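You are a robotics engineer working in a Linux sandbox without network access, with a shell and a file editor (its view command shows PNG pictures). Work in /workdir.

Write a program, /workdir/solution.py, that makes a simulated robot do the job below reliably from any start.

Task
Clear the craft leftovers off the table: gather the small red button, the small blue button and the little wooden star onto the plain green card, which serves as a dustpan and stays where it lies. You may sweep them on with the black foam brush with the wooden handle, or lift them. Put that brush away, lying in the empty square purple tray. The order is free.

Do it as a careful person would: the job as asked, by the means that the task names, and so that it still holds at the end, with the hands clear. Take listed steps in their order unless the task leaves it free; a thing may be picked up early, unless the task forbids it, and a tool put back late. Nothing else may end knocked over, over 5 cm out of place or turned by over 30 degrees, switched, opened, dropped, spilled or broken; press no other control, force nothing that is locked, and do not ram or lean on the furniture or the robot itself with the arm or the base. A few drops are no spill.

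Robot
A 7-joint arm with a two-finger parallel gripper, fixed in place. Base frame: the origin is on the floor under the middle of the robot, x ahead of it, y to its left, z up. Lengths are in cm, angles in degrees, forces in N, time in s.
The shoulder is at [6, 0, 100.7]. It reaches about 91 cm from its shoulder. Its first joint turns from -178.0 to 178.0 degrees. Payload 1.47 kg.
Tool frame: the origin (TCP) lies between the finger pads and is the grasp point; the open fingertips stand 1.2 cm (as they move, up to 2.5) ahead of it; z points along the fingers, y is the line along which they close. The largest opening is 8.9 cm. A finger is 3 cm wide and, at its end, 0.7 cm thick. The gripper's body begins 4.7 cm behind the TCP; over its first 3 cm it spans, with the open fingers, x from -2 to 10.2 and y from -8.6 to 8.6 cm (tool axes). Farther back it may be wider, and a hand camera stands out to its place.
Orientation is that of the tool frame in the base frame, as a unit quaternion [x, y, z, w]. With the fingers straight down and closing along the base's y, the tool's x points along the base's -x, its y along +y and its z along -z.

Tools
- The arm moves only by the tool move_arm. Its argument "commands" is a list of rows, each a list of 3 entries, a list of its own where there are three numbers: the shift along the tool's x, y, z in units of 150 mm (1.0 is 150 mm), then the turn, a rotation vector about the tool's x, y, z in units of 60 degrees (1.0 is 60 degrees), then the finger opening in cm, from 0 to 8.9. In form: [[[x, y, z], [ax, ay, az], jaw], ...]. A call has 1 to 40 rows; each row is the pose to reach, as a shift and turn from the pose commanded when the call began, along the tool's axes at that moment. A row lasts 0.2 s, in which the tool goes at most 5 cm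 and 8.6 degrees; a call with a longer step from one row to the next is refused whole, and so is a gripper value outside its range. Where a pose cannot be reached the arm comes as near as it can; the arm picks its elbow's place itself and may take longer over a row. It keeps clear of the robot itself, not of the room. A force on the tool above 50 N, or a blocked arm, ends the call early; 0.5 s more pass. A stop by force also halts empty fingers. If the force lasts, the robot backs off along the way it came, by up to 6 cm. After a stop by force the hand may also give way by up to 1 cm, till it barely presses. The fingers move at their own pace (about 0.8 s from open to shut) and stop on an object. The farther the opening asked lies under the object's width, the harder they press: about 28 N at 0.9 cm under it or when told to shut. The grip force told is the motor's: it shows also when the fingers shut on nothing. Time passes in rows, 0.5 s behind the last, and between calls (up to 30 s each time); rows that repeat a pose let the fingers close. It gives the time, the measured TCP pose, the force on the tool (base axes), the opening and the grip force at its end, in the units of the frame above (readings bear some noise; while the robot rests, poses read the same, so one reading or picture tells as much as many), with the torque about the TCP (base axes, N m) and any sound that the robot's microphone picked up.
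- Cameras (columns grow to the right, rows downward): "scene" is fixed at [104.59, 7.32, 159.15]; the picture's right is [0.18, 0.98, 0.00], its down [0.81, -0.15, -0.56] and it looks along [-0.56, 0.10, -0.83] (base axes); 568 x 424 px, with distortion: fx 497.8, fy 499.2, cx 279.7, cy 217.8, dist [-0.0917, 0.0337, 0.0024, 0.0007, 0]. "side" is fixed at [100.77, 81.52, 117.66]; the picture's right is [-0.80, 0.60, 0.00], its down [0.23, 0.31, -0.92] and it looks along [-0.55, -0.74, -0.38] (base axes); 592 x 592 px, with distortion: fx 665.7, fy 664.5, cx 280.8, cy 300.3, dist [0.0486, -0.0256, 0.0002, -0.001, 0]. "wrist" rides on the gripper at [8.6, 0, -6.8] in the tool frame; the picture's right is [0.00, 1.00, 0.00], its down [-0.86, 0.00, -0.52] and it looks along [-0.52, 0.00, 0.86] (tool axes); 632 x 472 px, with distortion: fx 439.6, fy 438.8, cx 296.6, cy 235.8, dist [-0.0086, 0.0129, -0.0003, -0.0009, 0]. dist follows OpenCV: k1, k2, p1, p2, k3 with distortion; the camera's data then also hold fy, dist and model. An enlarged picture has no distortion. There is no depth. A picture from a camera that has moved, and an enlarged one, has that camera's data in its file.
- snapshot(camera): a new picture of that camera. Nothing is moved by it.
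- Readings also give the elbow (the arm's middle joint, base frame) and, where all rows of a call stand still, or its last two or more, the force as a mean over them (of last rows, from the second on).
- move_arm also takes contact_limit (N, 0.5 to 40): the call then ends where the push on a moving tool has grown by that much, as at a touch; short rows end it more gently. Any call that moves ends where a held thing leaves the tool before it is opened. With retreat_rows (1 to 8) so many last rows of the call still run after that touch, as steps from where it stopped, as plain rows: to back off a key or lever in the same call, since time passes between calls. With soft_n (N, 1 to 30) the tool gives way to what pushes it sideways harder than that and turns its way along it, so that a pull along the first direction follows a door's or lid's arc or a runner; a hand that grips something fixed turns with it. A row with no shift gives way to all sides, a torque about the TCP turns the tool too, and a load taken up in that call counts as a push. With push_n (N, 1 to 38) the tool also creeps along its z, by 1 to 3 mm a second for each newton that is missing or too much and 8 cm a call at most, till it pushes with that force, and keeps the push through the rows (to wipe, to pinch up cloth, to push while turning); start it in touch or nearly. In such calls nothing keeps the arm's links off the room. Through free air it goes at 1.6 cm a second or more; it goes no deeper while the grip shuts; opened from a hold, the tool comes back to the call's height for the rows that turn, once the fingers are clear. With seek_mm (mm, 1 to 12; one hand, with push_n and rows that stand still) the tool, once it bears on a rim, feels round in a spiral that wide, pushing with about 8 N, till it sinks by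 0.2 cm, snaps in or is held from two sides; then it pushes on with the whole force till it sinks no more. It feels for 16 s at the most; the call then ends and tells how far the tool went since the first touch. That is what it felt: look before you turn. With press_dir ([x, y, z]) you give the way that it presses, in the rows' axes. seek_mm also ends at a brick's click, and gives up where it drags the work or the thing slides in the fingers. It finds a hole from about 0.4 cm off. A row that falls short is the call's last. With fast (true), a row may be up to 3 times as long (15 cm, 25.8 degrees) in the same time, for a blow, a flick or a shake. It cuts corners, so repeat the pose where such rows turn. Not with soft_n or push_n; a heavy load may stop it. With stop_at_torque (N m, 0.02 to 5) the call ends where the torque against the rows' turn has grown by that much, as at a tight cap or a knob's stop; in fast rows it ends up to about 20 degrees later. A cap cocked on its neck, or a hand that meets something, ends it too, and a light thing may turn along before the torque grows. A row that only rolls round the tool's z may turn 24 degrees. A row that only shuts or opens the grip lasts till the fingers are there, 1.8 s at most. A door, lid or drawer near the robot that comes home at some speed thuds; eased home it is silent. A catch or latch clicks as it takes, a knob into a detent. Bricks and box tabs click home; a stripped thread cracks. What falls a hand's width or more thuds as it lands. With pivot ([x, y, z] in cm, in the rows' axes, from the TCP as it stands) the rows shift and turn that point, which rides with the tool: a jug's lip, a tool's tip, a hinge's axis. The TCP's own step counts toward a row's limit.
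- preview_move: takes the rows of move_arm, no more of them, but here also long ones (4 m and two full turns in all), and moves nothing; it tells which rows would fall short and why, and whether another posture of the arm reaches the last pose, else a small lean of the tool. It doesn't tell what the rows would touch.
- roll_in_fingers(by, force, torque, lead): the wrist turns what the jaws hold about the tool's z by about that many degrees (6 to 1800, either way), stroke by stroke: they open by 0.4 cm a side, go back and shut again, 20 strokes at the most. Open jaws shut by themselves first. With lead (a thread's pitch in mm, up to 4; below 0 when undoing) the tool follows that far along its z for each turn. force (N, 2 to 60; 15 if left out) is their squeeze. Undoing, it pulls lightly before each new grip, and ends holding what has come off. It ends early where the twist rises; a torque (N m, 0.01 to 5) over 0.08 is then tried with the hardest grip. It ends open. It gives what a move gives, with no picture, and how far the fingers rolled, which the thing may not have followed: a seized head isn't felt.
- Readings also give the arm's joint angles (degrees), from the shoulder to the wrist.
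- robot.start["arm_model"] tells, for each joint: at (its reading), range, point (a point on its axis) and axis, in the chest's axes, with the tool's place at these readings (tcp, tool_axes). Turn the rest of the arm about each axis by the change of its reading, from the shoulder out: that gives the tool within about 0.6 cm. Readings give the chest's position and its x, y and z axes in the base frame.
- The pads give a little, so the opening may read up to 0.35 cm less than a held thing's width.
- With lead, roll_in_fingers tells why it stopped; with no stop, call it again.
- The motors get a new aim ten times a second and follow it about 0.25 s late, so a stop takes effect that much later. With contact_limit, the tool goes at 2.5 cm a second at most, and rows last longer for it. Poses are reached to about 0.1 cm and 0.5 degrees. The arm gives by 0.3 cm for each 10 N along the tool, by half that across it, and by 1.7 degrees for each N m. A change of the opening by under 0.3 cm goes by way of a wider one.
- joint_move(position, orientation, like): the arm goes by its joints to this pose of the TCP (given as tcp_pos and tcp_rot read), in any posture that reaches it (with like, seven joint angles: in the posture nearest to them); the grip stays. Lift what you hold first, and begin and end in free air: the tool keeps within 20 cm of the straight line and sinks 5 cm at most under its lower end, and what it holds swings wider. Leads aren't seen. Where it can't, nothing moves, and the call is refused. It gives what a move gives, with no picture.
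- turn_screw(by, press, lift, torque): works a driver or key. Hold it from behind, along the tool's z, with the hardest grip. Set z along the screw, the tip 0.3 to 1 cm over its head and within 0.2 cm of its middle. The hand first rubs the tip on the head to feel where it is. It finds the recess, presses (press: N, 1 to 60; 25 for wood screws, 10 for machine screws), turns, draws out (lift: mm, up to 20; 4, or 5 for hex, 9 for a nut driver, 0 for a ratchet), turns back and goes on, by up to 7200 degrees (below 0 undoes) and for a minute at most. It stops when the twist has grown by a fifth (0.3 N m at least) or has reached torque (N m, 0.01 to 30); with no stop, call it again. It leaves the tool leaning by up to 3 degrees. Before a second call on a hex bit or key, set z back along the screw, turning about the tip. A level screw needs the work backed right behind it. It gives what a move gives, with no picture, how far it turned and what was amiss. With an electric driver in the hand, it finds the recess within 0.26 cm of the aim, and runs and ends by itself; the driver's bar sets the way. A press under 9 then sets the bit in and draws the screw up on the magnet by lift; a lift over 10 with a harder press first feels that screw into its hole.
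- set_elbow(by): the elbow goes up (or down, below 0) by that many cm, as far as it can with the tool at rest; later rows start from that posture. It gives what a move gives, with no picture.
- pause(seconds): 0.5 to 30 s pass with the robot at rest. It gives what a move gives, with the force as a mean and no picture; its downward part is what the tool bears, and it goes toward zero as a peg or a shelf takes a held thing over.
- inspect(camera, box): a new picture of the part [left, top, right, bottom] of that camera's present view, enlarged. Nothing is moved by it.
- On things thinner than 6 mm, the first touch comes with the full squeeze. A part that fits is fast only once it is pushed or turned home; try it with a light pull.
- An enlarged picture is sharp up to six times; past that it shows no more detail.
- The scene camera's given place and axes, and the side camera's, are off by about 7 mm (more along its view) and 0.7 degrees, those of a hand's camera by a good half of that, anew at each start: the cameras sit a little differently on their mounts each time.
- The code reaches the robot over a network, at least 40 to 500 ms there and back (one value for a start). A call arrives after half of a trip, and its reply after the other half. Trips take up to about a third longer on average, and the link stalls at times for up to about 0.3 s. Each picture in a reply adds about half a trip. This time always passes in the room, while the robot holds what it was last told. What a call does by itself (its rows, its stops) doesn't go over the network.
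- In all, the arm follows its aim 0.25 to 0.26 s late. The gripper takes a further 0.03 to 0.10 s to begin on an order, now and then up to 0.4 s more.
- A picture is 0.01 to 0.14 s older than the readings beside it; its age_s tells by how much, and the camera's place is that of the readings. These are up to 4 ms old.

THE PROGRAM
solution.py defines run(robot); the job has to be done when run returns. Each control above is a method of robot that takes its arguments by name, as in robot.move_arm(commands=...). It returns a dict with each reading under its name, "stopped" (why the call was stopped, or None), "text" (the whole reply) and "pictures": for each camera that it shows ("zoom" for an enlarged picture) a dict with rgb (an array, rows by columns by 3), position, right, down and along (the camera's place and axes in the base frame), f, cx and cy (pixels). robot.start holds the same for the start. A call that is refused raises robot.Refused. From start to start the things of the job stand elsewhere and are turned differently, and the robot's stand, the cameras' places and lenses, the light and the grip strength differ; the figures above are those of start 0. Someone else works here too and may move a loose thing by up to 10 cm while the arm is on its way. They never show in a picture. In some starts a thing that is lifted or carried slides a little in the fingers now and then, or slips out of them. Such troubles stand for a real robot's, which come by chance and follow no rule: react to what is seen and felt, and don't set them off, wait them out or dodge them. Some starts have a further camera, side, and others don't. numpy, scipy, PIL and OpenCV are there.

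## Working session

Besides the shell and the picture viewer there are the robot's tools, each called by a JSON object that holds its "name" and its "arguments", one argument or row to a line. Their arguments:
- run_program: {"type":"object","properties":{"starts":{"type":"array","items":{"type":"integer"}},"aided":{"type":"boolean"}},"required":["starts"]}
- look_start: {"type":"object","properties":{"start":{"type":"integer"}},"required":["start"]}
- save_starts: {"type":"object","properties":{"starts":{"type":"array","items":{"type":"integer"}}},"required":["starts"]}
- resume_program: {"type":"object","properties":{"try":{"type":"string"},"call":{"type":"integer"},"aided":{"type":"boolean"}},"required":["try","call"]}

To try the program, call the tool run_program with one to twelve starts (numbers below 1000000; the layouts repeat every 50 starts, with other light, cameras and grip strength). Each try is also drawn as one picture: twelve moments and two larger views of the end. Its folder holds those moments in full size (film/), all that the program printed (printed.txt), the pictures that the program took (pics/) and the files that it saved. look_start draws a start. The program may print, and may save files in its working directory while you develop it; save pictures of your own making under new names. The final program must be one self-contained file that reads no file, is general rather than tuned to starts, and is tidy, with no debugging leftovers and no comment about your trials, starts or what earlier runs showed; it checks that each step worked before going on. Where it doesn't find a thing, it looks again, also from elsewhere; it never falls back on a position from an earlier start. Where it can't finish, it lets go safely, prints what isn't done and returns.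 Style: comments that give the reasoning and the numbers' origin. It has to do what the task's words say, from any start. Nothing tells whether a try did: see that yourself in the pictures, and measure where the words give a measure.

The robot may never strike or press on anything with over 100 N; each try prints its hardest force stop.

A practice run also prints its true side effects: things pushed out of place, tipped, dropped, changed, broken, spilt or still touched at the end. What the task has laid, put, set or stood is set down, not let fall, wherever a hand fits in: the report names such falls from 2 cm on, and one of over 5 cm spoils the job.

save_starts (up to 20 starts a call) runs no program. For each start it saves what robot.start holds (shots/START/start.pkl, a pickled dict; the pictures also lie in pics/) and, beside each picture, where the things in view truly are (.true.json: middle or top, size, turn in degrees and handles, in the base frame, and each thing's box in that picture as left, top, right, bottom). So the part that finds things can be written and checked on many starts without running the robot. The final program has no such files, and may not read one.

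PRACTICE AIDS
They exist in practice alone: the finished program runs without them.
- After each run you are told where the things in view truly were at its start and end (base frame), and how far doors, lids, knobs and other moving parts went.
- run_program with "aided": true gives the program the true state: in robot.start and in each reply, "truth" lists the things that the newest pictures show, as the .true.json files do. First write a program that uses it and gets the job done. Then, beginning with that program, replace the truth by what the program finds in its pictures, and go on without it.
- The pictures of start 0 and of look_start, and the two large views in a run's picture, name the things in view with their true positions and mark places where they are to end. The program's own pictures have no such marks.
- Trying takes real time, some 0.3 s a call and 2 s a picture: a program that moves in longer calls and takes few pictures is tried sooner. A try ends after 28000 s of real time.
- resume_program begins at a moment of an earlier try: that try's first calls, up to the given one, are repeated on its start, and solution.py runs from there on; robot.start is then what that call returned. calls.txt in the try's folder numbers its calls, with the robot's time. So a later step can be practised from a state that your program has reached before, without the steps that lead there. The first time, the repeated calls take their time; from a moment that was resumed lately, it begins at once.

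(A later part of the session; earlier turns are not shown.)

{"name": "run_program", "arguments": {
  "starts": [2,7,8,211,212,206]
}}

```text
start 2: the program ran to its end; ended at 267 s after 154 calls; force stops 0; side effects: none; picture: runs/019_start2/film.png
truly, at the start (base frame, cm): button middle [64.1, 24.6, 76.2], turned 168.0 degrees; card blank middle [46.6, 29.4, 76.0], turned -178.0 degrees; button middle [68.3, 14.6, 76.2], turned 15.0 degrees; wooden star middle [46.2, 8.4, 76.2], turned -37.0 degrees; foam paste brush middle [59.8, -6.0, 76.4], turned -13.0 degrees; die tray middle [51.4, -35.5, 76.5], turned 165.0 degrees; frosted plastic shim middle [81.5, -18.5, 76.0], turned -97.0 degrees
truly, at the end (base frame, cm): button middle [46.7, 29.0, 76.2], turned -127.0 degrees; card blank middle [46.7, 29.4, 76.0], turned -178.0 degrees; button middle [46.3, 26.6, 76.2], turned 4.0 degrees; wooden star middle [46.5, 32.7, 76.2], turned -27.0 degrees; foam paste brush middle [50.6, -26.8, 76.4], turned -28.0 degrees; die tray middle [51.7, -35.6, 76.5], turned 166.0 degrees; frosted plastic shim middle [81.5, -18.5, 76.0], turned -97.0 degrees; card blank middle [77.5, -44.5, 76.0], turned -86.0 degrees; card blank middle [77.0, -53.0, 76.0], turned -93.0 degrees; cutting plate middle [79.5, 3.1, 76.1], turned -85.0 degrees
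Setback (brush): it slipped out of the fingers.
Setback (brush): a finger stopped 0.9 cm above the ground.
Setback (brush): a finger stopped 1.0 cm above the ground.
Setback (brush): the fingers shut to 0.4 cm with 0 N, and so not on it.
Setback (brush): the fingers shut to 0.6 cm with 0 N, and so not on it.
Setback (brush): the fingers shut to 0.5 cm with 0 N, and so not on it.
Not done: brush

start 7: the program ran to its end; ended at 197 s after 115 calls; force stops 0; side effects: none; picture: runs/019_start7/film.png
truly, at the start (base frame, cm): button middle [67.5, 16.2, 76.2], turned -53.0 degrees; card blank middle [54.0, 8.2, 76.0], turned 89.0 degrees; button middle [58.5, -0.1, 76.2], turned -163.0 degrees; wooden star middle [68.1, 21.6, 76.2], turned 105.0 degrees; foam paste brush middle [58.7, -9.5, 76.4], turned -58.0 degrees; die tray middle [56.9, -25.2, 76.5], turned 140.0 degrees
truly, at the end (base frame, cm): button middle [53.9, 9.5, 76.2], turned -28.0 degrees; card blank middle [54.1, 8.2, 76.0], turned 89.0 degrees; button middle [51.8, 6.8, 76.2], turned -164.0 degrees; wooden star middle [56.1, 7.0, 76.2], turned 40.0 degrees; foam paste brush middle [56.7, -25.4, 76.8], turned -85.0 degrees; die tray middle [56.9, -25.2, 76.5], turned 140.0 degrees; cutting plate middle [79.5, 3.1, 76.1], turned -85.0 degrees; magnetic sheet middle [86.7, 12.0, 76.3], turned -93.0 degrees; cutting plate middle [86.7, 12.0, 76.1], turned -93.0 degrees; bare clear stamp middle [89.6, 18.1, 76.1], turned -104.0 degrees; piece of tape middle [91.2, 8.7, 76.5], turned -93.0 degrees; card strip middle [91.2, 11.6, 76.5], turned -93.0 degrees; frosted plastic shim middle [81.5, -18.5, 76.0], turned -97.0 degrees; ink pad middle [87.0, 34.7, 76.7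], turned -96.0 degrees
truly, parts that move: torn end flap turns from 75 (shut) to 0 (open) degrees: -0 at the start, -0 to -0 on the way, -0 at the end; calendar door turns from 0 (shut) to 115 (open) degrees: -0 at the start, -0 to 7 on the way, -0 at the end; calendar door turns from 0 (shut) to 115 (open) degrees: -0 at the start, -0 to -0 on the way, -0 at the end; calendar door turns from 0 (shut) to 115 (open) degrees: -0 at the start, -0 to -0 on the way, -0 at the end; calendar door turns from 0 (shut) to 115 (open) degrees: 3 at the start, 3 to 3 on the way, 3 at the end; calendar door turns from 0 (shut) to 115 (open) degrees: 7 at the start, 7 to 7 on the way, 7 at the end
Setback (star): it slipped out of the fingers.
Done: both buttons and the star lie on the card, and the brush lies in the tray.

start 8: the program ran to its end; ended at 184 s after 108 calls; force stops 0; side effects: none; picture: runs/019_start8/film.png
truly, at the start (base frame, cm): button middle [52.8, 26.8, 76.2], turned 168.0 degrees; card blank middle [50.3, 6.0, 76.0], turned -144.0 degrees; button middle [68.0, -1.5, 76.2], turned 60.0 degrees; wooden star middle [47.6, 47.6, 76.2], turned 26.0 degrees; foam paste brush middle [63.1, 16.5, 76.4], turned 173.0 degrees; die tray middle [61.5, -16.4, 76.5], turned -94.0 degrees
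truly, at the end (base frame, cm): button middle [49.1, 5.2, 76.2], turned 125.0 degrees; card blank middle [50.3, 6.0, 76.0], turned -144.0 degrees; button middle [52.5, 5.0, 76.2], turned 67.0 degrees; wooden star middle [49.9, 8.5, 76.2], turned 90.0 degrees; foam paste brush middle [61.2, -16.2, 76.8], turned 131.0 degrees; die tray middle [61.5, -16.4, 76.5], turned -94.0 degrees; cutting plate middle [79.5, 3.1, 76.1], turned -85.0 degrees; magnetic sheet middle [86.7, 12.0, 76.3], turned -93.0 degrees; cutting plate middle [86.7, 12.0, 76.1], turned -93.0 degrees; frosted plastic shim middle [81.5, -18.5, 76.0], turned -97.0 degrees; bare clear stamp middle [89.6, 18.1, 76.1], turned -104.0 degrees; card strip middle [91.2, 11.6, 76.5], turned -93.0 degrees
truly, parts that move: torn end flap turns from 75 (shut) to 0 (open) degrees: -0 at the start, -0 to -0 on the way, -0 at the end; calendar door turns from 0 (shut) to 115 (open) degrees: 7 at the start, 7 to 7 on the way, 7 at the end; calendar door turns from 0 (shut) to 115 (open) degrees: -0 at the start, -0 to -0 on the way, -0 at the end; calendar door turns from 0 (shut) to 115 (open) degrees: 7 at the start, 7 to 7 on the way, 7 at the end
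Done: both buttons and the star lie on the card, and the brush lies in the tray.

start 211: the program ran to its end; ended at 187 s after 115 calls; force stops 0; side effects: none; picture: runs/019_start211/film.png
truly, at the start (base frame, cm): button middle [64.9, 11.3, 76.2], turned 62.0 degrees; card blank middle [57.4, 17.7, 76.0], turned -52.0 degrees; button middle [65.3, 8.0, 76.2], turned -103.0 degrees; wooden star middle [70.5, 43.8, 76.2], turned 95.0 degrees; foam paste brush middle [74.1, -14.2, 76.4], turned 80.0 degrees; die tray middle [61.9, -30.5, 76.5], turned 63.0 degrees
truly, at the end (base frame, cm): button middle [59.0, 19.9, 76.4], turned 135.0 degrees; card blank middle [57.5, 17.6, 76.0], turned -52.0 degrees; button middle [56.4, 15.3, 76.2], turned -104.0 degrees; wooden star middle [57.8, 18.0, 76.2], turned 93.0 degrees; foam paste brush middle [61.7, -30.2, 76.8], turned 109.0 degrees; die tray middle [61.9, -30.5, 76.5], turned 63.0 degrees; cutting plate middle [84.5, 3.1, 76.1], turned -85.0 degrees; magnetic sheet middle [91.7, 12.0, 76.3], turned -93.0 degrees; cutting plate middle [91.7, 12.0, 76.1], turned -93.0 degrees; bare clear stamp middle [94.6, 18.1, 76.1], turned -104.0 degrees; ink pad middle [92.0, 34.7, 76.7], turned -96.0 degrees; card strip middle [96.2, 11.6, 76.5], turned -93.0 degrees; ink pad lid middle [90.0, 44.5, 76.6], turned -81.0 degrees
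truly, parts that move: torn end flap turns from 75 (shut) to 0 (open) degrees: -0 at the start, -0 to -0 on the way, -0 at the end; calendar door turns from 0 (shut) to 115 (open) degrees: 7 at the start, -0 to 7 on the way, 7 at the end; folder flap turns from 0 (shut) to 165 (open) degrees: -0.2 at the start, -0.2 to -0.2 on the way, -0.2 at the end; reverse button slides from 0 (shut) to 2 (open) mm: -0 at the start, -0 to -0 on the way, -0 at the end; calendar door turns from 0 (shut) to 115 (open) degrees: -0 at the start, -0 to -0 on the way, -0 at the end; calendar door turns from 0 (shut) to 115 (open) degrees: -0 at the start, -0 to -0 on the way, -0 at the end; calendar door turns from 0 (shut) to 115 (open) degrees: 7 at the start, 7 to 7 on the way, 7 at the end; calendar door turns from 0 (shut) to 115 (open) degrees: -0 at the start, -0 to -0 on the way, -0 at the end
Setback (blue button): it slipped out of the fingers.
Setback (blue button): it slipped out of the fingers.
Done: both buttons and the star lie on the card, and the brush lies in the tray.

start 212: the program ran to its end; ended at 246 s after 115 calls; force stops 0; side effects: none; picture: runs/019_start212/film.png
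truly, at the start (base frame, cm): button middle [61.2, 10.4, 76.2], turned 1.0 degrees; card blank middle [68.9, 6.4, 76.0], turned 62.0 degrees; button middle [72.7, 16.0, 76.2], turned 135.0 degrees; wooden star middle [69.9, 35.2, 76.2], turned -85.0 degrees; foam paste brush middle [53.5, -15.7, 76.4], turned 42.0 degrees; die tray middle [69.6, -32.2, 76.5], turned -2.0 degrees; cutting plate middle [84.5, -1.9, 76.1], turned -85.0 degrees
truly, at the end (base frame, cm): button middle [69.3, 7.8, 76.2], turned -82.0 degrees; card blank middle [68.8, 6.6, 76.0], turned 62.0 degrees; button middle [70.2, 4.5, 76.2], turned 136.0 degrees; wooden star middle [66.6, 6.2, 76.2], turned -128.0 degrees; foam paste brush middle [69.8, -31.9, 76.8], turned 43.0 degrees; die tray middle [69.6, -32.2, 76.5], turned -2.0 degrees; cutting plate middle [84.5, -1.9, 76.1], turned -85.0 degrees; magnetic sheet middle [91.7, 7.0, 76.3], turned -93.0 degrees; cutting plate middle [91.7, 7.0, 76.1], turned -93.0 degrees; bare clear stamp middle [94.6, 13.1, 76.1], turned -104.0 degrees; card strip middle [96.2, 6.6, 76.5], turned -93.0 degrees; piece of tape middle [96.2, 3.7, 76.5], turned -93.0 degrees; ink pad middle [92.0, 29.7, 76.7], turned -96.0 degrees; torn end flap middle [100.4, 18.2, 76.7], turned to -0.0 degrees (shut 75.0, open 0.0); frosted plastic shim middle [86.5, -23.5, 76.0], turned -97.0 degrees; calendar door middle [103.5, 1.5, 77.7], turned to -0.0 degrees (shut 0.0, open 115.0)
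truly, parts that move: torn end flap turns from 75 (shut) to 0 (open) degrees: -0 at the start, -0 to -0 on the way, -0 at the end; calendar door turns from 0 (shut) to 115 (open) degrees: -0 at the start, -0 to 7 on the way, -0 at the end; calendar door turns from 0 (shut) to 115 (open) degrees: 7 at the start, 7 to 7 on the way, 7 at the end; calendar door turns from 0 (shut) to 115 (open) degrees: -0 at the start, -0 to -0 on the way, -0 at the end; folder flap turns from 0 (shut) to 165 (open) degrees: -0.2 at the start, -0.2 to -0.2 on the way, -0.2 at the end; calendar door turns from 0 (shut) to 115 (open) degrees: -0 at the start, -0 to -0 on the way, -0 at the end; calendar door turns from 0 (shut) to 115 (open) degrees: -0 at the start, -0 to -0 on the way, -0 at the end
Setback (star): it slipped out of the fingers.
Done: both buttons and the star lie on the card, and the brush lies in the tray.

start 206: the program ran to its end; ended at 188 s after 102 calls; force stops 0; side effects: none; picture: runs/019_start206/film.png
truly, at the start (base frame, cm): button middle [63.3, 30.3, 76.2], turned 64.0 degrees; card blank middle [63.5, 13.2, 76.0], turned -75.0 degrees; button middle [50.7, 17.2, 76.2], turned -69.0 degrees; wooden star middle [59.0, 7.0, 76.2], turned 73.0 degrees; foam paste brush middle [44.8, 5.9, 76.4], turned 26.0 degrees; die tray middle [57.2, -20.4, 76.5], turned -102.0 degrees
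truly, at the end (base frame, cm): button middle [63.2, 14.2, 76.2], turned 90.0 degrees; card blank middle [63.6, 13.1, 76.0], turned -75.0 degrees; button middle [61.7, 11.4, 76.2], turned -69.0 degrees; wooden star middle [65.8, 12.6, 76.2], turned 54.0 degrees; foam paste brush middle [57.2, -20.2, 76.8], turned 34.0 degrees; die tray middle [57.2, -20.4, 76.5], turned -102.0 degrees; cutting plate middle [74.5, -1.9, 76.1], turned -85.0 degrees; magnetic sheet middle [81.7, 7.0, 76.3], turned -93.0 degrees; cutting plate middle [81.7, 7.0, 76.1], turned -93.0 degrees; card strip middle [86.2, 6.6, 76.5], turned -93.0 degrees; ink pad middle [82.0, 29.7, 76.7], turned -96.0 degrees; torn end flap middle [90.4, 18.2, 76.7], turned to -0.0 degrees (shut 75.0, open 0.0); calendar door middle [91.5, 21.1, 78.7], turned to 7.0 degrees (shut 0.0, open 115.0); ink pad lid middle [80.0, 39.5, 76.6], turned -81.0 degrees; calendar door middle [92.7, 25.2, 78.8], turned to -0.0 degrees (shut 0.0, open 115.0); calendar door middle [94.7, 17.6, 78.2], turned to -0.0 degrees (shut 0.0, open 115.0)
truly, parts that move: torn end flap turns from 75 (shut) to 0 (open) degrees: -0 at the start, -0 to -0 on the way, -0 at the end; calendar door turns from 0 (shut) to 115 (open) degrees: 7 at the start, 7 to 7 on the way, 7 at the end; calendar door turns from 0 (shut) to 115 (open) degrees: -0 at the start, -0 to -0 on the way, -0 at the end; calendar door turns from 0 (shut) to 115 (open) degrees: -0 at the start, -0 to -0 on the way, -0 at the end; calendar door turns from 0 (shut) to 115 (open) degrees: -0 at the start, -0 to -0 on the way, -0 at the end; calendar door turns from 0 (shut) to 115 (open) degrees: -0 at the start, -0 to -0 on the way, -0 at the end; calendar door turns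 from 0 (shut) to 115 (open) degrees: -0 at the start, -0 to 7 on the way, -0 at the end; calendar door turns from 0 (shut) to 115 (open) degrees: -0 at the start, -0 to -0 on the way, -0 at the end
Done: both buttons and the star lie on the card, and the brush lies in the tray.
```

```bash
cd /workdir && ls && ls dev runs runs/019* && wc -l solution.py && sed -n 1,330p solution.py
```

```text
dev
pics
runs
shots
solution.py
start0
dev:
aided0.py
col.py
inject.py
inject_far.py
inject_slide.py
lib0.py
logsheet.py
o.png
o2.png
pics.py
s1.png
s2.png
sheet.py
solution_v1.py
solution_v2.py
solution_v3.py
solution_v4.py
solution_v5.py
t_edge.py
t_find.py
t_room.py
w1.png
w2.png

runs:
002_start0
003_start0
006_start1
006_start11
006_start5
007_start103
007_start109
007_start12
007_start14
007_start52
007_start55
007_start56
007_start69
008_start103
009_start103
010_start103
011_start10
011_start13
011_start15
011_start2
011_start3
011_start4
011_start6
011_start7
011_start8
011_start9
012_start8
013_start8
014_start103
014_start16
014_start17
014_start18
014_start19
014_start2
014_start7
014_start8
015_start150
015_start158
015_start161
015_start164
016_start155
017_start7
017_start8
018_start7
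018_start8
019_start2
019_start206
019_start211
019_start212
019_start7
019_start8

runs/019_start2:
calls.txt
dbg.txt
film
film.png
pics
printed.txt
solution.py

runs/019_start206:
calls.txt
dbg.txt
film
film.png
pics
printed.txt
solution.py

runs/019_start211:
calls.txt
dbg.txt
film
film.png
pics
printed.txt
solution.py

runs/019_start212:
calls.txt
dbg.txt
film
film.png
pics
printed.txt
solution.py

runs/019_start7:
calls.txt
dbg.txt
film
film.png
pics
printed.txt
solution.py

runs/019_start8:
calls.txt
dbg.txt
film
film.png
pics
printed.txt
solution.py
1000 solution.py
"""Lift two buttons and a star onto the green card, and lay the foam brush in the purple tray.

The wrist camera surveys the table, the fingers feel its height, and the camera's mount is
measured on the card. Then each thing is looked at closely, pinched with the fingertips at the
table, carried low and set down by touch. Things can be moved by someone or slip, so every place
is looked at right before it is used, and every result afterwards.

Lengths are in cm, angles in degrees, forces in N; places are in the base frame.
"""
from contextlib import suppress
from dataclasses import dataclass, replace
from itertools import combinations

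import cv2
import numpy as np
from scipy.optimize import least_squares
from scipy.spatial.transform import Rotation


np.set_printoptions(precision=2, suppress=True, linewidth=200)  # DBG
def dbg(*a):  # DBG
    import re  # DBG
    open("dbg.txt", "a").write(re.sub(r"np.float64|array|Sighting|Pose|position=", "", re.sub(r"(\.\d\d)\d+", r"\1", " ".join(map(str, a)))) + "\n")  # DBG


class Setback(Exception):
    """A step did not work. The hand is freed and the thing gets another turn."""


def unit(angle):
    return np.array([np.cos(np.radians(angle)), np.sin(np.radians(angle))])


def turned(points, angle):
    c, s = unit(angle)
    return np.asarray(points, float) @ np.array([[c, s], [-s, c]])


def wrapped(angle, period=360.0):
    return (angle + period / 2) % period - period / 2


def grid(*axes):
    """All combinations of the values given for each coordinate, one point a row."""
    return np.stack(np.meshgrid(*axes, indexing="ij"), -1).reshape(-1, len(axes)).astype(float)


# ------------------------------------------------------------------------------------ the things

def rectangle(x0, x1, width):
    return np.array([[x0, -width / 2], [x1, -width / 2], [x1, width / 2], [x0, width / 2]])


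@dataclass(frozen=True, eq=False)
class Thing:
    name: str
    colour: str
    outline: np.ndarray  # of the part in that colour, seen from above
    period: float        # the outline repeats after this turn (0: round)
    level: float         # height of the outline that a camera sees, above the table
    radius: float        # of the circle round the whole thing
    convex: bool = True


# Sizes are the things' own. A flat body's silhouette is centred on its half height.
DISC = np.array([1.1 * unit(a) for a in range(0, 360, 10)])
POINTS = np.array([(0.55 if k % 2 else 1.25) * unit(36 * k) for k in range(10)])
RED = Thing("red button", "red", DISC, 0, 0.2, 1.1)
BLUE = Thing("blue button", "blue", DISC, 0, 0.2, 1.1)
STAR = Thing("star", "wood", POINTS, 72, 0.2, 1.25, convex=False)
CARD = Thing("card", "green", rectangle(-4.6, 4.6, 6.6), 180, 0.0, 5.7)
TRAY = Thing("tray", "purple", rectangle(-6.25, 6.25, 12.5), 90, 0.5, 8.9)
BRUSH = Thing("brush", "wood", rectangle(-2.2, 5.7, 0.85), 360, 0.45, 5.9, convex=False)
BRUSH_HEAD = rectangle(-5.7, -2.2, 2.4)
PIECES = (RED, BLUE, STAR)
TRAY_FLOOR = 0.35  # above the table
TRAY_WALL = 0.35   # thickness


def footprint(thing):
    return np.vstack([BRUSH.outline, BRUSH_HEAD]) if thing is BRUSH else thing.outline


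@dataclass(frozen=True)
class Sighting:
    xy: np.ndarray
    yaw: float
    fit: float    # overlap of outline and colour patch, over their union
    shown: float  # share of the outline that the picture shows

    def to_base(self, points):
        return self.xy + turned(points, self.yaw)

    def margin(self, thing, points):
        """How far each point lies inside this rectangular thing (below 0: outside)."""
        return (thing.outline.max(0) - np.abs(turned(points - self.xy, -self.yaw))).min(-1)


# -------------------------------------------------------------------------------------- the hand

SHOULDER = np.array([6.0, 0.0, 100.7])
# From the arm model: the TCP lies 24.7 ahead of the sixth joint's level and 7.6 beside that
# joint, and the two long links span 64.9 at most. Some bend is kept so that the arm stays exact.
HAND_LENGTH, WRIST_OFFSET, ARM_SPAN = 24.7, 7.6, 63.3
MAX_LEAN = 42    # brings the fingertips 85 from the shoulder's axis
MAX_TWIST = 100  # hand yaw off the outward direction; the last joint ends at 175
CAMERA_IN_TOOL = np.array([8.6, 0.0, -6.8])
FINGER_WIDTH, FINGER_THICKNESS, WIDE_OPEN = 3.0, 0.7, 8.9


def fingertip(gap):
    """How far the tips stand ahead of the TCP: they swing on 5.5 cm links, 1.24 to 2.54."""
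    return np.sqrt(5.5 ** 2 - (gap / 2 - 0.9) ** 2) - 2.96


def finger_ends(gap, shut_to=None):
    """Tool-frame points that cover the fingers' end faces, and their way in to `shut_to`."""
    across = np.linspace((shut_to or gap) / 2, gap / 2 + FINGER_THICKNESS, 4)
    return grid(np.linspace(-FINGER_WIDTH / 2, FINGER_WIDTH / 2, 7), [*across, *-across], [fingertip(gap)])


def outward(xy):
    """The direction from the shoulder to a place."""
    return np.degrees(np.arctan2(xy[1] - SHOULDER[1], xy[0] - SHOULDER[0]))


@dataclass(frozen=True)
class Pose:
    """A tool pose with the fingers about downward.

    `yaw` is the direction of the camera's side of the hand. `lean` swings the fingers from the
    vertical, towards the camera's side and to its left; it turns along with the yaw, so a change
    of yaw alone keeps a held thing level.
    """
    position: np.ndarray
    yaw: float
    lean: np.ndarray

    @property
    def rotation(self):
        return (Rotation.from_euler("z", self.yaw, degrees=True)
                * Rotation.from_rotvec([self.lean[1], -self.lean[0], 0], degrees=True)
                * Rotation.from_euler("x", np.pi))

    @staticmethod
    def of(position, rotation):
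        z = rotation.apply([0, 0, 1])
        swing = z[:2] * np.degrees(np.arccos(min(-z[2], 1.0))) / max(np.hypot(*z[:2]), 1e-9)
        x = (Rotation.from_rotvec([-swing[1], swing[0], 0], degrees=True) * rotation).apply([1, 0, 0])
        yaw = np.degrees(np.arctan2(x[1], x[0]))
        return Pose(np.array(position, float), yaw, turned(swing, -yaw))

    @staticmethod
    def over(xy, z, yaw, lean, point, gap):
        """The tool-frame `point` above `xy`, and the lowest finger corner at the height `z`."""
        pose = Pose(np.zeros(3), yaw, np.array(lean, float))
        return pose.shifted([*(xy - pose.to_base(point)[:2]), z - pose.lowest(gap)])

    def to_base(self, points):
        return self.position + self.rotation.apply(points)

    def to_tool(self, points):
        return self.rotation.inv().apply(points - self.position)

    def lowest(self, gap):
        return self.to_base(finger_ends(gap))[:, 2].min()

    def shifted(self, by):
        return replace(self, position=self.position + by)

    def towards(self, goal, share):
        return Pose(*(a + share * (b - a) for a, b in
                      ((self.position, goal.position), (self.yaw, goal.yaw), (self.lean, goal.lean))))

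    def in_reach(self):
        z = self.rotation.apply([0, 0, 1])
        wrist = self.position - HAND_LENGTH * z - SHOULDER
        along = wrist @ z
        return np.hypot(along, np.linalg.norm(wrist - along * z) - WRIST_OFFSET) <= ARM_SPAN


def leaning_to_reach(pose_for, lean, direction, headroom=0.0):
    """`pose_for(lean)` with the least further lean that reaches it and `headroom` above, or None."""
    for more in range(MAX_LEAN + 1):
        pose = pose_for(np.asarray(lean, float) + more * unit(direction))
        if np.linalg.norm(pose.lean) > MAX_LEAN:
            break
        if pose.in_reach() and pose.shifted([0, 0, headroom]).in_reach():
            return pose
    return None


class Arm:
    """Moves to absolute poses. Rows count from the commanded pose, so that is kept track of."""

    def __init__(self, robot):
        self.robot = robot
        self.reading = robot.start
        self.pose = self.measured
        self.jaw = WIDE_OPEN

    @property
    def measured(self):
        return Pose.of(self.reading["tcp_pos"], Rotation.from_quat(self.reading["tcp_rot"]))

    @property
    def gap(self):
        return self.reading["finger_gap"]

    def unfold(self, goal):
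        """Goes to `goal`, elbow up and camera outward.

        There the last joint is in the middle of its range, and leaning out lifts the camera.
        """
        try:
            self.reading = self.robot.joint_move(
                position=goal.position.tolist(), orientation=goal.rotation.as_quat().tolist(),
                like=[float(outward(goal.position)), 0, 0, 110, 0, 45, 0])
            self.pose = goal
        except self.robot.Refused:
            # Turn by rows instead, the way round that unwinds the last joint.
            unwound = outward(self.pose.position) - self.reading["joint angles"][6]
            self.pose = replace(self.pose, yaw=unwound + wrapped(self.pose.yaw - unwound))
            self.move(goal)

    def move(self, goal, jaw=None, step=4.0, rest=0, contact_limit=None):
        """Goes straight to `goal`, `step` cm a row, then rests some rows. Tells why it stopped."""
        self.jaw = self.jaw if jaw is None else jaw
        start = self.pose
        turn = abs(goal.yaw - start.yaw) + np.linalg.norm(goal.lean - start.lean)
        # A row may turn 8.6 degrees; 20 rows a call stay under half a turn.
        count = int(np.ceil(max(np.linalg.norm(goal.position - start.position) / step, turn / 7.5, 1)))
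        path = [start.towards(goal, (k + 1) / count) for k in range(count)] + [goal] * rest
        per_call = 20 if turn > 150 else 40
        options = {"contact_limit": contact_limit} if contact_limit else {}
        for first in range(0, len(path), per_call):
            part, back = path[first:first + per_call], self.pose.rotation.inv()
            rows = [[(back.apply(p.position - self.pose.position) / 15).tolist(),
                     ((back * p.rotation).as_rotvec(degrees=True) / 60).tolist(), float(self.jaw)] for p in part]
            self.reading = self.robot.move_arm(commands=rows, **options)
            self.pose = part[-1]
            if self.reading["stopped"]:
                break
        self._follow_reading(start, goal)
        return self.reading["stopped"]

    def _follow_reading(self, start, goal):
        measured = self.measured

        def off(pose):  # a degree counts as 0.3 cm, the way the fingertips go round the wrist
            return (np.linalg.norm(pose.position - measured.position)
                    + 0.3 * np.degrees((pose.rotation.inv() * measured.rotation).magnitude()))

        if self.reading["stopped"]:  # the commanded pose stays on the path, where the tool got to
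            self.pose = min((start.towards(goal, s) for s in np.linspace(0, 1, 201)), key=off)
        # Poses are reached with a scatter of 0.1 cm: follow the readings slowly, unless far off.
        self.pose = self.pose.towards(measured, 0.15 if off(self.pose) < 0.8 else 1.0)


# ---------------------------------------------------------------------------------------- seeing

# A colour is a direction in the plane (log R/G, log B/G) once the table is balanced to white,
# which shadows leave alone. Name: hue, tolerance, least saturation (about half the thing's own).
COLOURS = {"red": (0, 25, 0.25), "blue": (128, 26, 0.25), "green": (-146, 35, 0.2),
           "purple": (68, 32, 0.14), "wood": (-60, 24, 0.17)}
FARTHEST = 86  # from the shoulder's axis; what lies beyond is no thing of the job


class Camera:
    """A picture's geometry. `mount` corrects it: a shift and a rotation vector in its own axes."""

    def __init__(self, picture, mount=np.zeros(6)):
        axes = np.column_stack([picture["right"], picture["down"], picture["along"]])
        self.position = picture["position"] + axes @ mount[:3]
        self.axes = axes @ Rotation.from_rotvec(mount[3:], degrees=True).as_matrix()
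        self.focal = np.array([picture["f"], picture.get("fy", picture["f"])])
        self.centre = np.array([picture["cx"], picture["cy"]])
        self.dist = np.array(picture.get("dist", np.zeros(5)), float)

    def pixels(self, points):
        local = (points - self.position) @ self.axes
        # Far outside the picture the lens polynomial would fold back into it.
        x, y = np.clip(local[..., :2] / np.maximum(local[..., 2:], 0.1), -1.2, 1.2).T
        k1, k2, p1, p2, k3 = self.dist
        r2 = x * x + y * y
        radial = 1 + r2 * (k1 + r2 * (k2 + r2 * k3))
        bent = np.array([x * radial + 2 * p1 * x * y + p2 * (r2 + 2 * x * x),
                         y * radial + 2 * p2 * x * y + p1 * (r2 + 2 * y * y)])
        return bent.T * self.focal + self.centre

    def on_plane(self, pixels, z):
        bent = (np.asarray(pixels, float).reshape(-1, 1, 2) - self.centre) / self.focal
        straight = cv2.undistortPoints(bent, np.eye(3), self.dist).reshape(-1, 2)
        rays = np.column_stack([straight, np.ones(len(straight))]) @ self.axes.T
        return self.position[:2] + rays[:, :2] * (z - self.position[2]) / np.minimum(rays[:, 2:], -1e-3)


class Chart:
    """A square of a level plane in cells, rows along y and columns along x, filled from a picture."""

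    def __init__(self, camera, centre, z, half, cell):
        count = int(np.ceil(half / cell))
        self.cell, self.corner = cell, np.asarray(centre) - count * cell
        x, y = np.meshgrid(*(c + cell * np.arange(2 * count + 1) for c in self.corner))
        self.places = np.dstack([x, y])
        self.lookup = camera.pixels(np.dstack([x, y, np.full_like(x, z)])).astype(np.float32, order="C")

    def of(self, image):
        return cv2.remap(image.astype(np.float32), self.lookup, None, cv2.INTER_LINEAR)

    def read(self, values, places):
        cells = np.clip(np.round((places - self.corner) / self.cell).astype(int), 0, len(values) - 1)
        return values[cells[:, 1], cells[:, 0]]


def stamp(outline, radius, cell):
    """How much of each cell in a square the outline covers; its origin is in the middle cell."""
    size, fine = 2 * int(np.ceil(radius / cell)) + 1, 4
    image = np.zeros((size * fine,) * 2, np.uint8)
    corners = (outline / cell + size / 2) * fine - 0.5
    cv2.fillPoly(image, [np.round(corners * 16).astype(np.int32)], 255, shift=4)
    return cv2.resize(image, (size, size), interpolation=cv2.INTER_AREA).astype(np.float32) / 255


class View:
    """A picture sorted into colours. `hiders` are convex bodies in front of it, as base-frame points."""

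    def __init__(self, picture, mount=np.zeros(6), hiders=()):
        self.picture = picture
        self.camera = Camera(picture, mount)
```

```bash
cd /workdir && sed -n 330,700p solution.py
```

```text
        self.camera = Camera(picture, mount)
        rgb = cv2.GaussianBlur(picture["rgb"].astype(np.float32), (0, 0), 0.8)
        hidden = np.zeros(rgb.shape[:2], np.uint8)
        for body in hiders:
            cv2.fillConvexPoly(hidden, cv2.convexHull(self.camera.pixels(body).astype(np.int32)), 1)
        self.clear = hidden == 0
        # The whitewashed table is the brightest large thing in any view.
        grey = rgb.mean(2)
        low, high = np.percentile(grey, [75, 95])
        balanced = rgb / np.maximum(np.median(rgb[(grey >= low) & (grey <= high)], axis=0), 1)
        self.light = balanced.mean(2)
        logs = np.log(balanced + 0.03)  # the offset keeps grain in black from making colours
        red, blue = logs[..., 0] - logs[..., 1], logs[..., 2] - logs[..., 1]
        hue, saturation = np.degrees(np.arctan2(blue, red)), np.hypot(red, blue)
        self.masks = {name: self.clear & (np.abs(wrapped(hue - centre)) < spread) & (saturation > least)
                      for name, (centre, spread, least) in COLOURS.items()}
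        # Lit as the table is, wood has 0.7 of its brightness, the floor and the foam 0.4.
        self.masks["wood"] &= (self.light > 0.5) | ((saturation > 0.27) & (self.light > 0.3))
        self.foam = self.clear & (saturation < 0.14) & (self.light < 0.5)
        bare_table = self.clear & (saturation < 0.14) & (self.light > 0.5)
        self.ground = bare_table | self.masks["green"] | self.masks["purple"]

    def patches(self, thing):
        """The connected areas of the thing's colour, as pixel outlines; small gaps are bridged."""
        mask = cv2.morphologyEx(self.masks[thing.colour].astype(np.uint8), cv2.MORPH_CLOSE, np.ones((3, 3)))
        if thing.radius > 2:
            mask = cv2.morphologyEx(mask, cv2.MORPH_OPEN, np.ones((3, 3)))
        outlines = cv2.findContours(mask, cv2.RETR_EXTERNAL, cv2.CHAIN_APPROX_NONE)[0]
        # The hull takes in glare and whatever lies on the thing.
        return [cv2.convexHull(o) if thing.convex else o for o in outlines if len(o) >= 16]

    def find(self, thing, table):
        """All that may be the thing, wholly or partly shown, the best fit first."""
        z, found = table + thing.level, []
        for patch in self.patches(thing):
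            outline = self.camera.on_plane(patch, z).astype(np.float32)
            share = cv2.contourArea(outline) / cv2.contourArea(thing.outline.astype(np.float32))
            centre, radius = cv2.minEnclosingCircle(outline)
            if (0.25 < share < 2.2 and radius < 1.4 * thing.radius
                    and np.linalg.norm(centre - SHOULDER[:2]) < FARTHEST):
                sighting = self._match(thing, patch, np.array(centre), z)
                if sighting.fit > 0.5:
                    found.append(sighting)
        return sorted(found, key=lambda s: -s.fit * min(s.shown + 0.2, 1))

    def agreement(self, thing, sighting, table):
        """How well the ground in view has the thing's colour where the sighting says, and only there."""
        chart = Chart(self.camera, sighting.xy, table + thing.level, 1.8 * thing.radius, 0.1)
        painted = cv2.fillPoly(np.zeros(self.clear.shape, np.uint8), self.patches(thing), 1)
        ground, coloured = chart.of(self.ground) > 0.5, chart.of(painted) > 0.5
        expected = sighting.margin(thing, chart.places) > 0
        return (ground & coloured & expected).sum() / max((ground & (coloured | expected)).sum(), 1)

    def _match(self, thing, patch, centre, z):
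        """Lays the thing's outline where it covers most of the patch and least of anything else."""
        cell = min(thing.radius / 30, 0.1)
        chart = Chart(self.camera, centre, z, 1.8 * thing.radius, cell)
        clear = chart.of(self.clear)
        own = chart.of(cv2.drawContours(np.zeros(self.clear.shape, np.uint8), [patch], 0, 1, -1) * self.clear)
        parts = [(thing.outline, own)] + ([(BRUSH_HEAD, chart.of(self.foam))] if thing is BRUSH else [])

        # Blurred votes centre the outline on a patch that is a little too large or too small.
        votes = [(outline, cv2.GaussianBlur(2 * mask - clear, (0, 0), 1.5)) for outline, mask in parts]

        def best_at(yaw):
            scores = sum(cv2.matchTemplate(vote, stamp(turned(outline, yaw), thing.radius, cell), cv2.TM_CCORR)
                         for outline, vote in votes)
            _, score, _, corner = cv2.minMaxLoc(scores)
            return score, yaw, corner

        _, yaw, corner = max(map(best_at, np.arange(0, max(thing.period, 1), 6)))
        if thing.period:
            _, yaw, corner = max(map(best_at, yaw + np.arange(-4, 4.1, 0.5)))
        fits, shown = [], []
        for outline, mask in parts:
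            inside = stamp(turned(outline, yaw), thing.radius, cell)
            window = np.s_[corner[1]:corner[1] + len(inside), corner[0]:corner[0] + len(inside)]
            both, visible = (inside * mask[window]).sum(), (inside * clear[window]).sum()
            # The foam's grey is shared by shadows and the floor, so what lies round it is no misfit.
            fits.append(both / max(visible + (own.sum() - both if mask is own else 0), 1))
            shown.append(visible / inside.sum())
        return Sighting(chart.corner + cell * (np.array(corner) + len(inside) // 2), float(yaw),
                        float(min(fits)), float(np.mean(shown)))


def table_height(views):
    """The level at which neighbouring views show the same detail in the same places."""
    details = [cv2.GaussianBlur(v.light, (0, 0), 3) - cv2.GaussianBlur(v.light, (0, 0), 12) for v in views]

    def agreement(z):
        charts = [Chart(v.camera, (60, 0), z, 45, 0.6) for v in views]
        laid = [(c.of(d), c.of(v.clear) > 0.99) for c, d, v in zip(charts, details, views)]
        pairs = [(a[in_a & in_b], b[in_a & in_b]) for (a, in_a), (b, in_b) in zip(laid, laid[1:])]
        a, b = (np.concatenate(side) for side in zip(*pairs))
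        return a @ b / max(np.linalg.norm(a) * np.linalg.norm(b), 1e-9)

    return float(max(np.arange(60, 90, 0.5), key=agreement))  # any table that the arm can work on


def table_edge(views, mount, z, on_table):
    """The table's near edge, as its inward normal and its distance from the origin.

    It is the longest straight step from dark to bright that lies short of the places `on_table`.
    """
    places, steps = [], []
    for view in views:
        chart = Chart(Camera(view.picture, mount), (45, 0), z, 60, 0.25)
        step = np.gradient(chart.of(view.light), axis=1)
        rising = (step > 0.03) & (cv2.erode(chart.of(view.clear), np.ones((5, 5))) > 0.99)
        places.append(chart.places[rising])
        steps.append(step[rising])
    places, steps = np.vstack(places), np.concatenate(steps)

    def best_at(angle):
        limit = (on_table @ unit(angle)).min()
        votes, bins = np.histogram(places @ unit(angle), 160, (limit - 40, limit), weights=steps)
        votes = np.convolve(votes, [1, 2, 1], "same")
        return votes.max(), angle, bins[votes.argmax()] + 0.125

    _, angle, distance = max(map(best_at, np.arange(-30, 30.1, 0.25)))
    return unit(angle), distance


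def measure_mount(views, card, z):
    """The mount correction with which all views show the card's edge as one and the same rectangle.

    Also gives the typical misfit, which is large if the card was moved between the views.
    """
    edges = []
    for view in views:
        outlines = cv2.findContours(view.masks[CARD.colour].astype(np.uint8), cv2.RETR_EXTERNAL,
                                    cv2.CHAIN_APPROX_NONE)[0]
        edge = max(outlines, key=cv2.contourArea).reshape(-1, 2)[::3]
        free = cv2.erode(view.clear.astype(np.uint8), np.ones((9, 9)), borderValue=0)
        edges.append(edge[free[edge[:, 1], edge[:, 0]] > 0])

    def misfit(p):
        mount, xy, yaw, half = p[:6], p[6:8], p[8], p[9:]
        points = np.vstack([Camera(v.picture, mount).on_plane(e, z) for v, e in zip(views, edges)])
        off_edge = (np.abs(turned(points - xy, -yaw)) - half).max(1)
        # The mount is said to be off by about 0.4 cm and 0.4 degrees; edges are good to 0.05 cm.
        return np.concatenate([off_edge / 0.05, mount / 0.4])

    result = least_squares(misfit, [0] * 6 + [*card.xy, card.yaw, *CARD.outline.max(0)], loss="soft_l1")
    return result.x[:6], 0.05 * np.percentile(np.abs(result.fun[:-6]), 85)


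# --------------------------------------------------------------------------------------- the job

# Two rounds of survey poses as (x, y, z, yaw, lean). A lean of 31 points the camera straight
# down; from there it covers 65 cm across, so neighbouring views overlap and glare differs.
SURVEYS = [[Pose(np.array([x, y, z], float), yaw, np.array([lean, 0.0])) for x, y, z, yaw, lean in poses]
           for poses in ([(54, 0, 112, 0, 31), (54, -30, 112, 0, 31), (54, 30, 112, 0, 31)],
                         [(48, 40, 106, 40, 34), (60, 14, 106, 0, 26), (60, -14, 106, 0, 26),
                          (48, -40, 106, -40, 34)])]
# Heights of the fingertips above the table. Things are carried as low as can be: a piece that
# slips from under its own radius lands flat, and neither turns over nor rolls away.
SKIM_HEIGHT = 0.8   # clears the pieces and flat sheets, which are 0.4 thick
CARRY_HEIGHT = 1.9  # clears the tray and the brush, 1.3 together
CLEAR_HEIGHT = 3.5  # for the empty hand
HOVER_HEIGHT = 4.5  # from here a thing under the fingers is in the middle of the picture
WIDE_HEIGHT = 24.0  # shows 10 cm to all sides, as far as a thing may have been moved
LOOK_HEIGHT = {RED: 7, BLUE: 7, STAR: 7, CARD: 9, BRUSH: 12, TRAY: 17}  # the whole thing and its surroundings
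TOUCH = 3.0  # force of a light touch, well above the readings' noise of 0.5
# The opening asked lies this far under the width, for about 11 N (28 N at 0.9). That is plenty for
# a few grams, and a hard pinch at the very tips could shoot a slipping thing away like soap.
SQUEEZE = 0.35
LEAST_GRIP = 2.0
ROUNDS = 6


@dataclass(frozen=True)
class Grip:
    thing: Thing
    point: np.ndarray      # its middle, in the tool frame
    underside: np.ndarray  # the outline that it lay on, in the tool frame
    twist: float           # its yaw off the hand's
    source: Pose           # where the hand took it

    def heights(self, pose):
        return pose.to_base(self.underside)[:, 2]


def place_for(thing):
    return TRAY if thing is BRUSH else CARD


def width_of(thing):
    """Between the pads: the brush's handle, a button, or the star from one point to two."""
    return {BRUSH: 0.85, STAR: 2.26}.get(thing, 2.2)


def opening_for(thing):
    """To come down with: 0.55 a side is twice what the camera and the arm are off together."""
    return width_of(thing) + 1.1


class Job:
    def __init__(self, robot):
        self.robot = robot
        self.arm = Arm(robot)
        self.mount = np.zeros(6)
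        self.table = None  # its height
        self.edge = None
        self.seen = {}    # thing: its latest sighting
        self.grip = None
        self.failed = {thing: [] for thing in (BRUSH, *PIECES)}  # hand yaws of grasps that missed
        self.doubted = set()  # things once taken back because their place seemed to have moved
        self.left = [BRUSH, *PIECES]  # the brush goes first: that makes room round the pieces
        self.finished = False

    # ---- moving

    def holds(self):
        # Empty fingers close on to the asked opening, where they stand without any force.
        return self.grip is not None and self.arm.reading["gripper_force"] > LEAST_GRIP

    def check_hold(self):
        if self.grip and not self.holds():
            dbg("slip", self.arm.reading["text"].replace("\n", "; "))  # DBG
            thing = self.grip.thing
            self.seen[thing] = replace(self.seen[thing], xy=self.arm.measured.to_base(self.grip.point)[:2])
            self.grip = None
            raise Setback("it slipped out of the fingers")

    def go(self, pose, **options):
        stopped = self.arm.move(pose, **options)
        self.check_hold()
        if stopped:
            raise Setback(f"the arm was stopped ({stopped})")

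    def height(self):
        return self.arm.measured.lowest(self.arm.gap) - self.table

    def at_height(self, pose, height):
        """The pose with the lowest point of the fingers, and of what they hold, this high above the table."""
        lowest = min([pose.lowest(self.arm.gap), *(self.grip.heights(pose) if self.grip else [])])
        return pose.shifted([0, 0, self.table + height - lowest])

    def rise(self):
        if self.height() < CLEAR_HEIGHT - 0.5:
            self.go(self.at_height(self.arm.pose, CLEAR_HEIGHT), step=1.0)

    def travel(self, pose, jaw):
        self.rise()
        self.go(pose, jaw=jaw)

    def carry(self, goal):
        """Takes the held thing above `goal`. A straight way between places on the table stays over it."""
        way = np.linspace(self.arm.pose.position[:2], goal.position[:2], 50)
        # The fingers stand out by 2.4 round a piece, and the brush's head by 0.8 beside its handle.
        barred = any(self.seen[thing].margin(thing, way).max() > -4 for thing in (TRAY, BRUSH) if thing in self.seen)
        height = CARRY_HEIGHT if barred else SKIM_HEIGHT
        self.go(self.at_height(self.arm.pose, height), step=0.5)
        self.go(self.at_height(goal, height), step=3.0)

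    def feel_down(self, level, force=TOUCH, beyond=0.7):
        """Lowers the fingertips till they, or what they hold, touch. Tells how far above `level`."""
        goal = self.arm.pose.shifted([0, 0, level - beyond - self.height()])
        self.arm.move(goal, step=0.12, contact_limit=force)
        return self.height() - level

    def level_at(self, xy):
        """Height above the table of what a thing at `xy` lies on."""
        return TRAY_FLOOR if TRAY in self.seen and self.seen[TRAY].margin(TRAY, xy) > 0 else 0.0

    def ground_for(self, thing):
        """Height of what the thing is believed to lie on."""
        loose = thing in self.seen and thing not in (CARD, TRAY)
        return self.table + (self.level_at(self.seen[thing].xy) if loose else 0.0)

    # ---- looking

    def look(self):
        picture = self.robot.snapshot(camera="wrist")["pictures"]["wrist"]
        inner, tip = self.arm.gap / 2, fingertip(self.arm.gap)
        # Each finger is a thin end, a thicker shank and a knuckle: (width, from how far behind the tip).
        bodies = [grid([-1.6, 1.6], side * (inner + np.array([-0.1, width])), [tip - back, tip - 6.5])
                  for side in (-1, 1) for width, back in ((0.8, -0.1), (1.4, 1.5), (2.9, 3.6))]
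        dbg("look", self.arm.reading["clock"], self.arm.reading["tcp_pos"], self.arm.reading["tcp_rot"], self.arm.gap, self.grip and self.grip.thing.name, self.arm.reading["joint angles"])  # DBG
        return View(picture, self.mount, [self.arm.measured.to_base(body) for body in bodies])

    def look_at(self, xy, height, twist=0):
        """Takes a picture with `xy` in the middle of the part that the open fingers leave free."""
        sight = np.array([-0.42, 0, 1])  # that part spans slopes of 0.05 to 0.77 off the tool's z

        def pose_for(lean):
            pose = Pose.over(xy, self.table + height, outward(xy) + twist, lean, CAMERA_IN_TOOL, WIDE_OPEN)
            ray = pose.rotation.apply(sight)
            return pose.shifted([*(ray[:2] / ray[2] * (pose.to_base(CAMERA_IN_TOOL)[2] - self.table)), 0])

        for _ in range(10):
            pose = leaning_to_reach(pose_for, (0, 0), -twist)
            if pose:
                self.travel(pose, WIDE_OPEN)
                return self.look()
            xy = xy - 2 * unit(outward(xy))  # too far to be in the middle, but it can still be in view
        raise Setback("the place to look from is out of reach")

    def recognise(self, view, thing):
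        """Notes the thing if this close view shows it beyond doubt."""
        # The tray may reach out of a close view, but its square is fixed by less than all of it.
        enough = 0.6 if thing is TRAY else 0.85
        sure = [s for s in view.find(thing, self.ground_for(thing))
                if s.shown > enough and s.fit > (0.75 if thing.convex else 0.65)]
        if not sure: dbg("not recognised", thing.name, view.find(thing, self.table))  # DBG
        if sure:
            self.seen[thing] = sure[0]
        return bool(sure)

    def survey(self, poses):
        views = []
        for pose in poses:
            self.go(pose, jaw=WIDE_OPEN)
            views.append(self.look())
        return views

    def guesses(self, views, thing):
        """Where these views from afar suggest the thing to be, the likeliest first."""
        found = [s for view in views for s in view.find(thing, self.table) if s.shown > 0.75 or thing not in PIECES]
        distinct = []
        for sighting in sorted(found, key=lambda s: -s.fit * min(s.shown + 0.2, 1)):
            if all(np.linalg.norm(sighting.xy - other.xy) > 2 for other in distinct):
                distinct.append(sighting)
        return distinct[:3]

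    def leads(self, thing):
        """Places to look for the thing: where it was last, then what ever wider views suggest."""
        last = self.seen.get(thing)
        if last:
            yield last
        yield from self.guesses([View(self.robot.snapshot(camera="scene")["pictures"]["scene"])], thing)[:1]
        if last:
            yield from self.guesses([self.look_at(last.xy, WIDE_HEIGHT)], thing)
        for poses in SURVEYS:
            self.rise()
            yield from self.guesses(self.survey(poses), thing)

    def locate(self, thing):
        """Finds the thing afresh, and gives the close view that shows it."""
        for lead in self.leads(thing):
            for twist in (0, 30):  # a second look, from another side, gets past glare
                view = self.look_at(lead.xy, LOOK_HEIGHT[thing], twist)
                if self.recognise(view, thing):
                    return view
                glimpses = self.guesses([view], thing)
                if not glimpses:
                    break
                lead = glimpses[0]
        self.seen.pop(thing, None)
        raise Setback(f"the {thing.name} was not found")

    # ---- getting ready

    def get_bearings(self):
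        views = self.survey(SURVEYS[0])
        self.table = table_height(views)
        for thing in (CARD, TRAY, BRUSH, *PIECES):
            for sighting in self.guesses(views, thing)[:1]:
                self.seen[thing] = sighting
        dbg("bearings", self.table, {t.name: s for t, s in self.seen.items()})  # DBG
        self.feel_table()
        self.calibrate()
        self.edge = table_edge(views, self.mount, self.table, np.array([s.xy for s in self.seen.values()]))
        dbg("edge", self.edge)  # DBG

    def feel_table(self):
        """Pictures give the height to about 1 cm; a 0.4 cm thin piece needs it ten times as well."""
        self.locate(CARD)  # a spot that is known to be flat and bare, and thin as paper
        xy, gap = self.seen[CARD].xy, 2.2
        pose = leaning_to_reach(lambda lean: Pose.over(xy, self.table + 2.5, outward(xy), lean, [0, 0, 2.5], gap),
```

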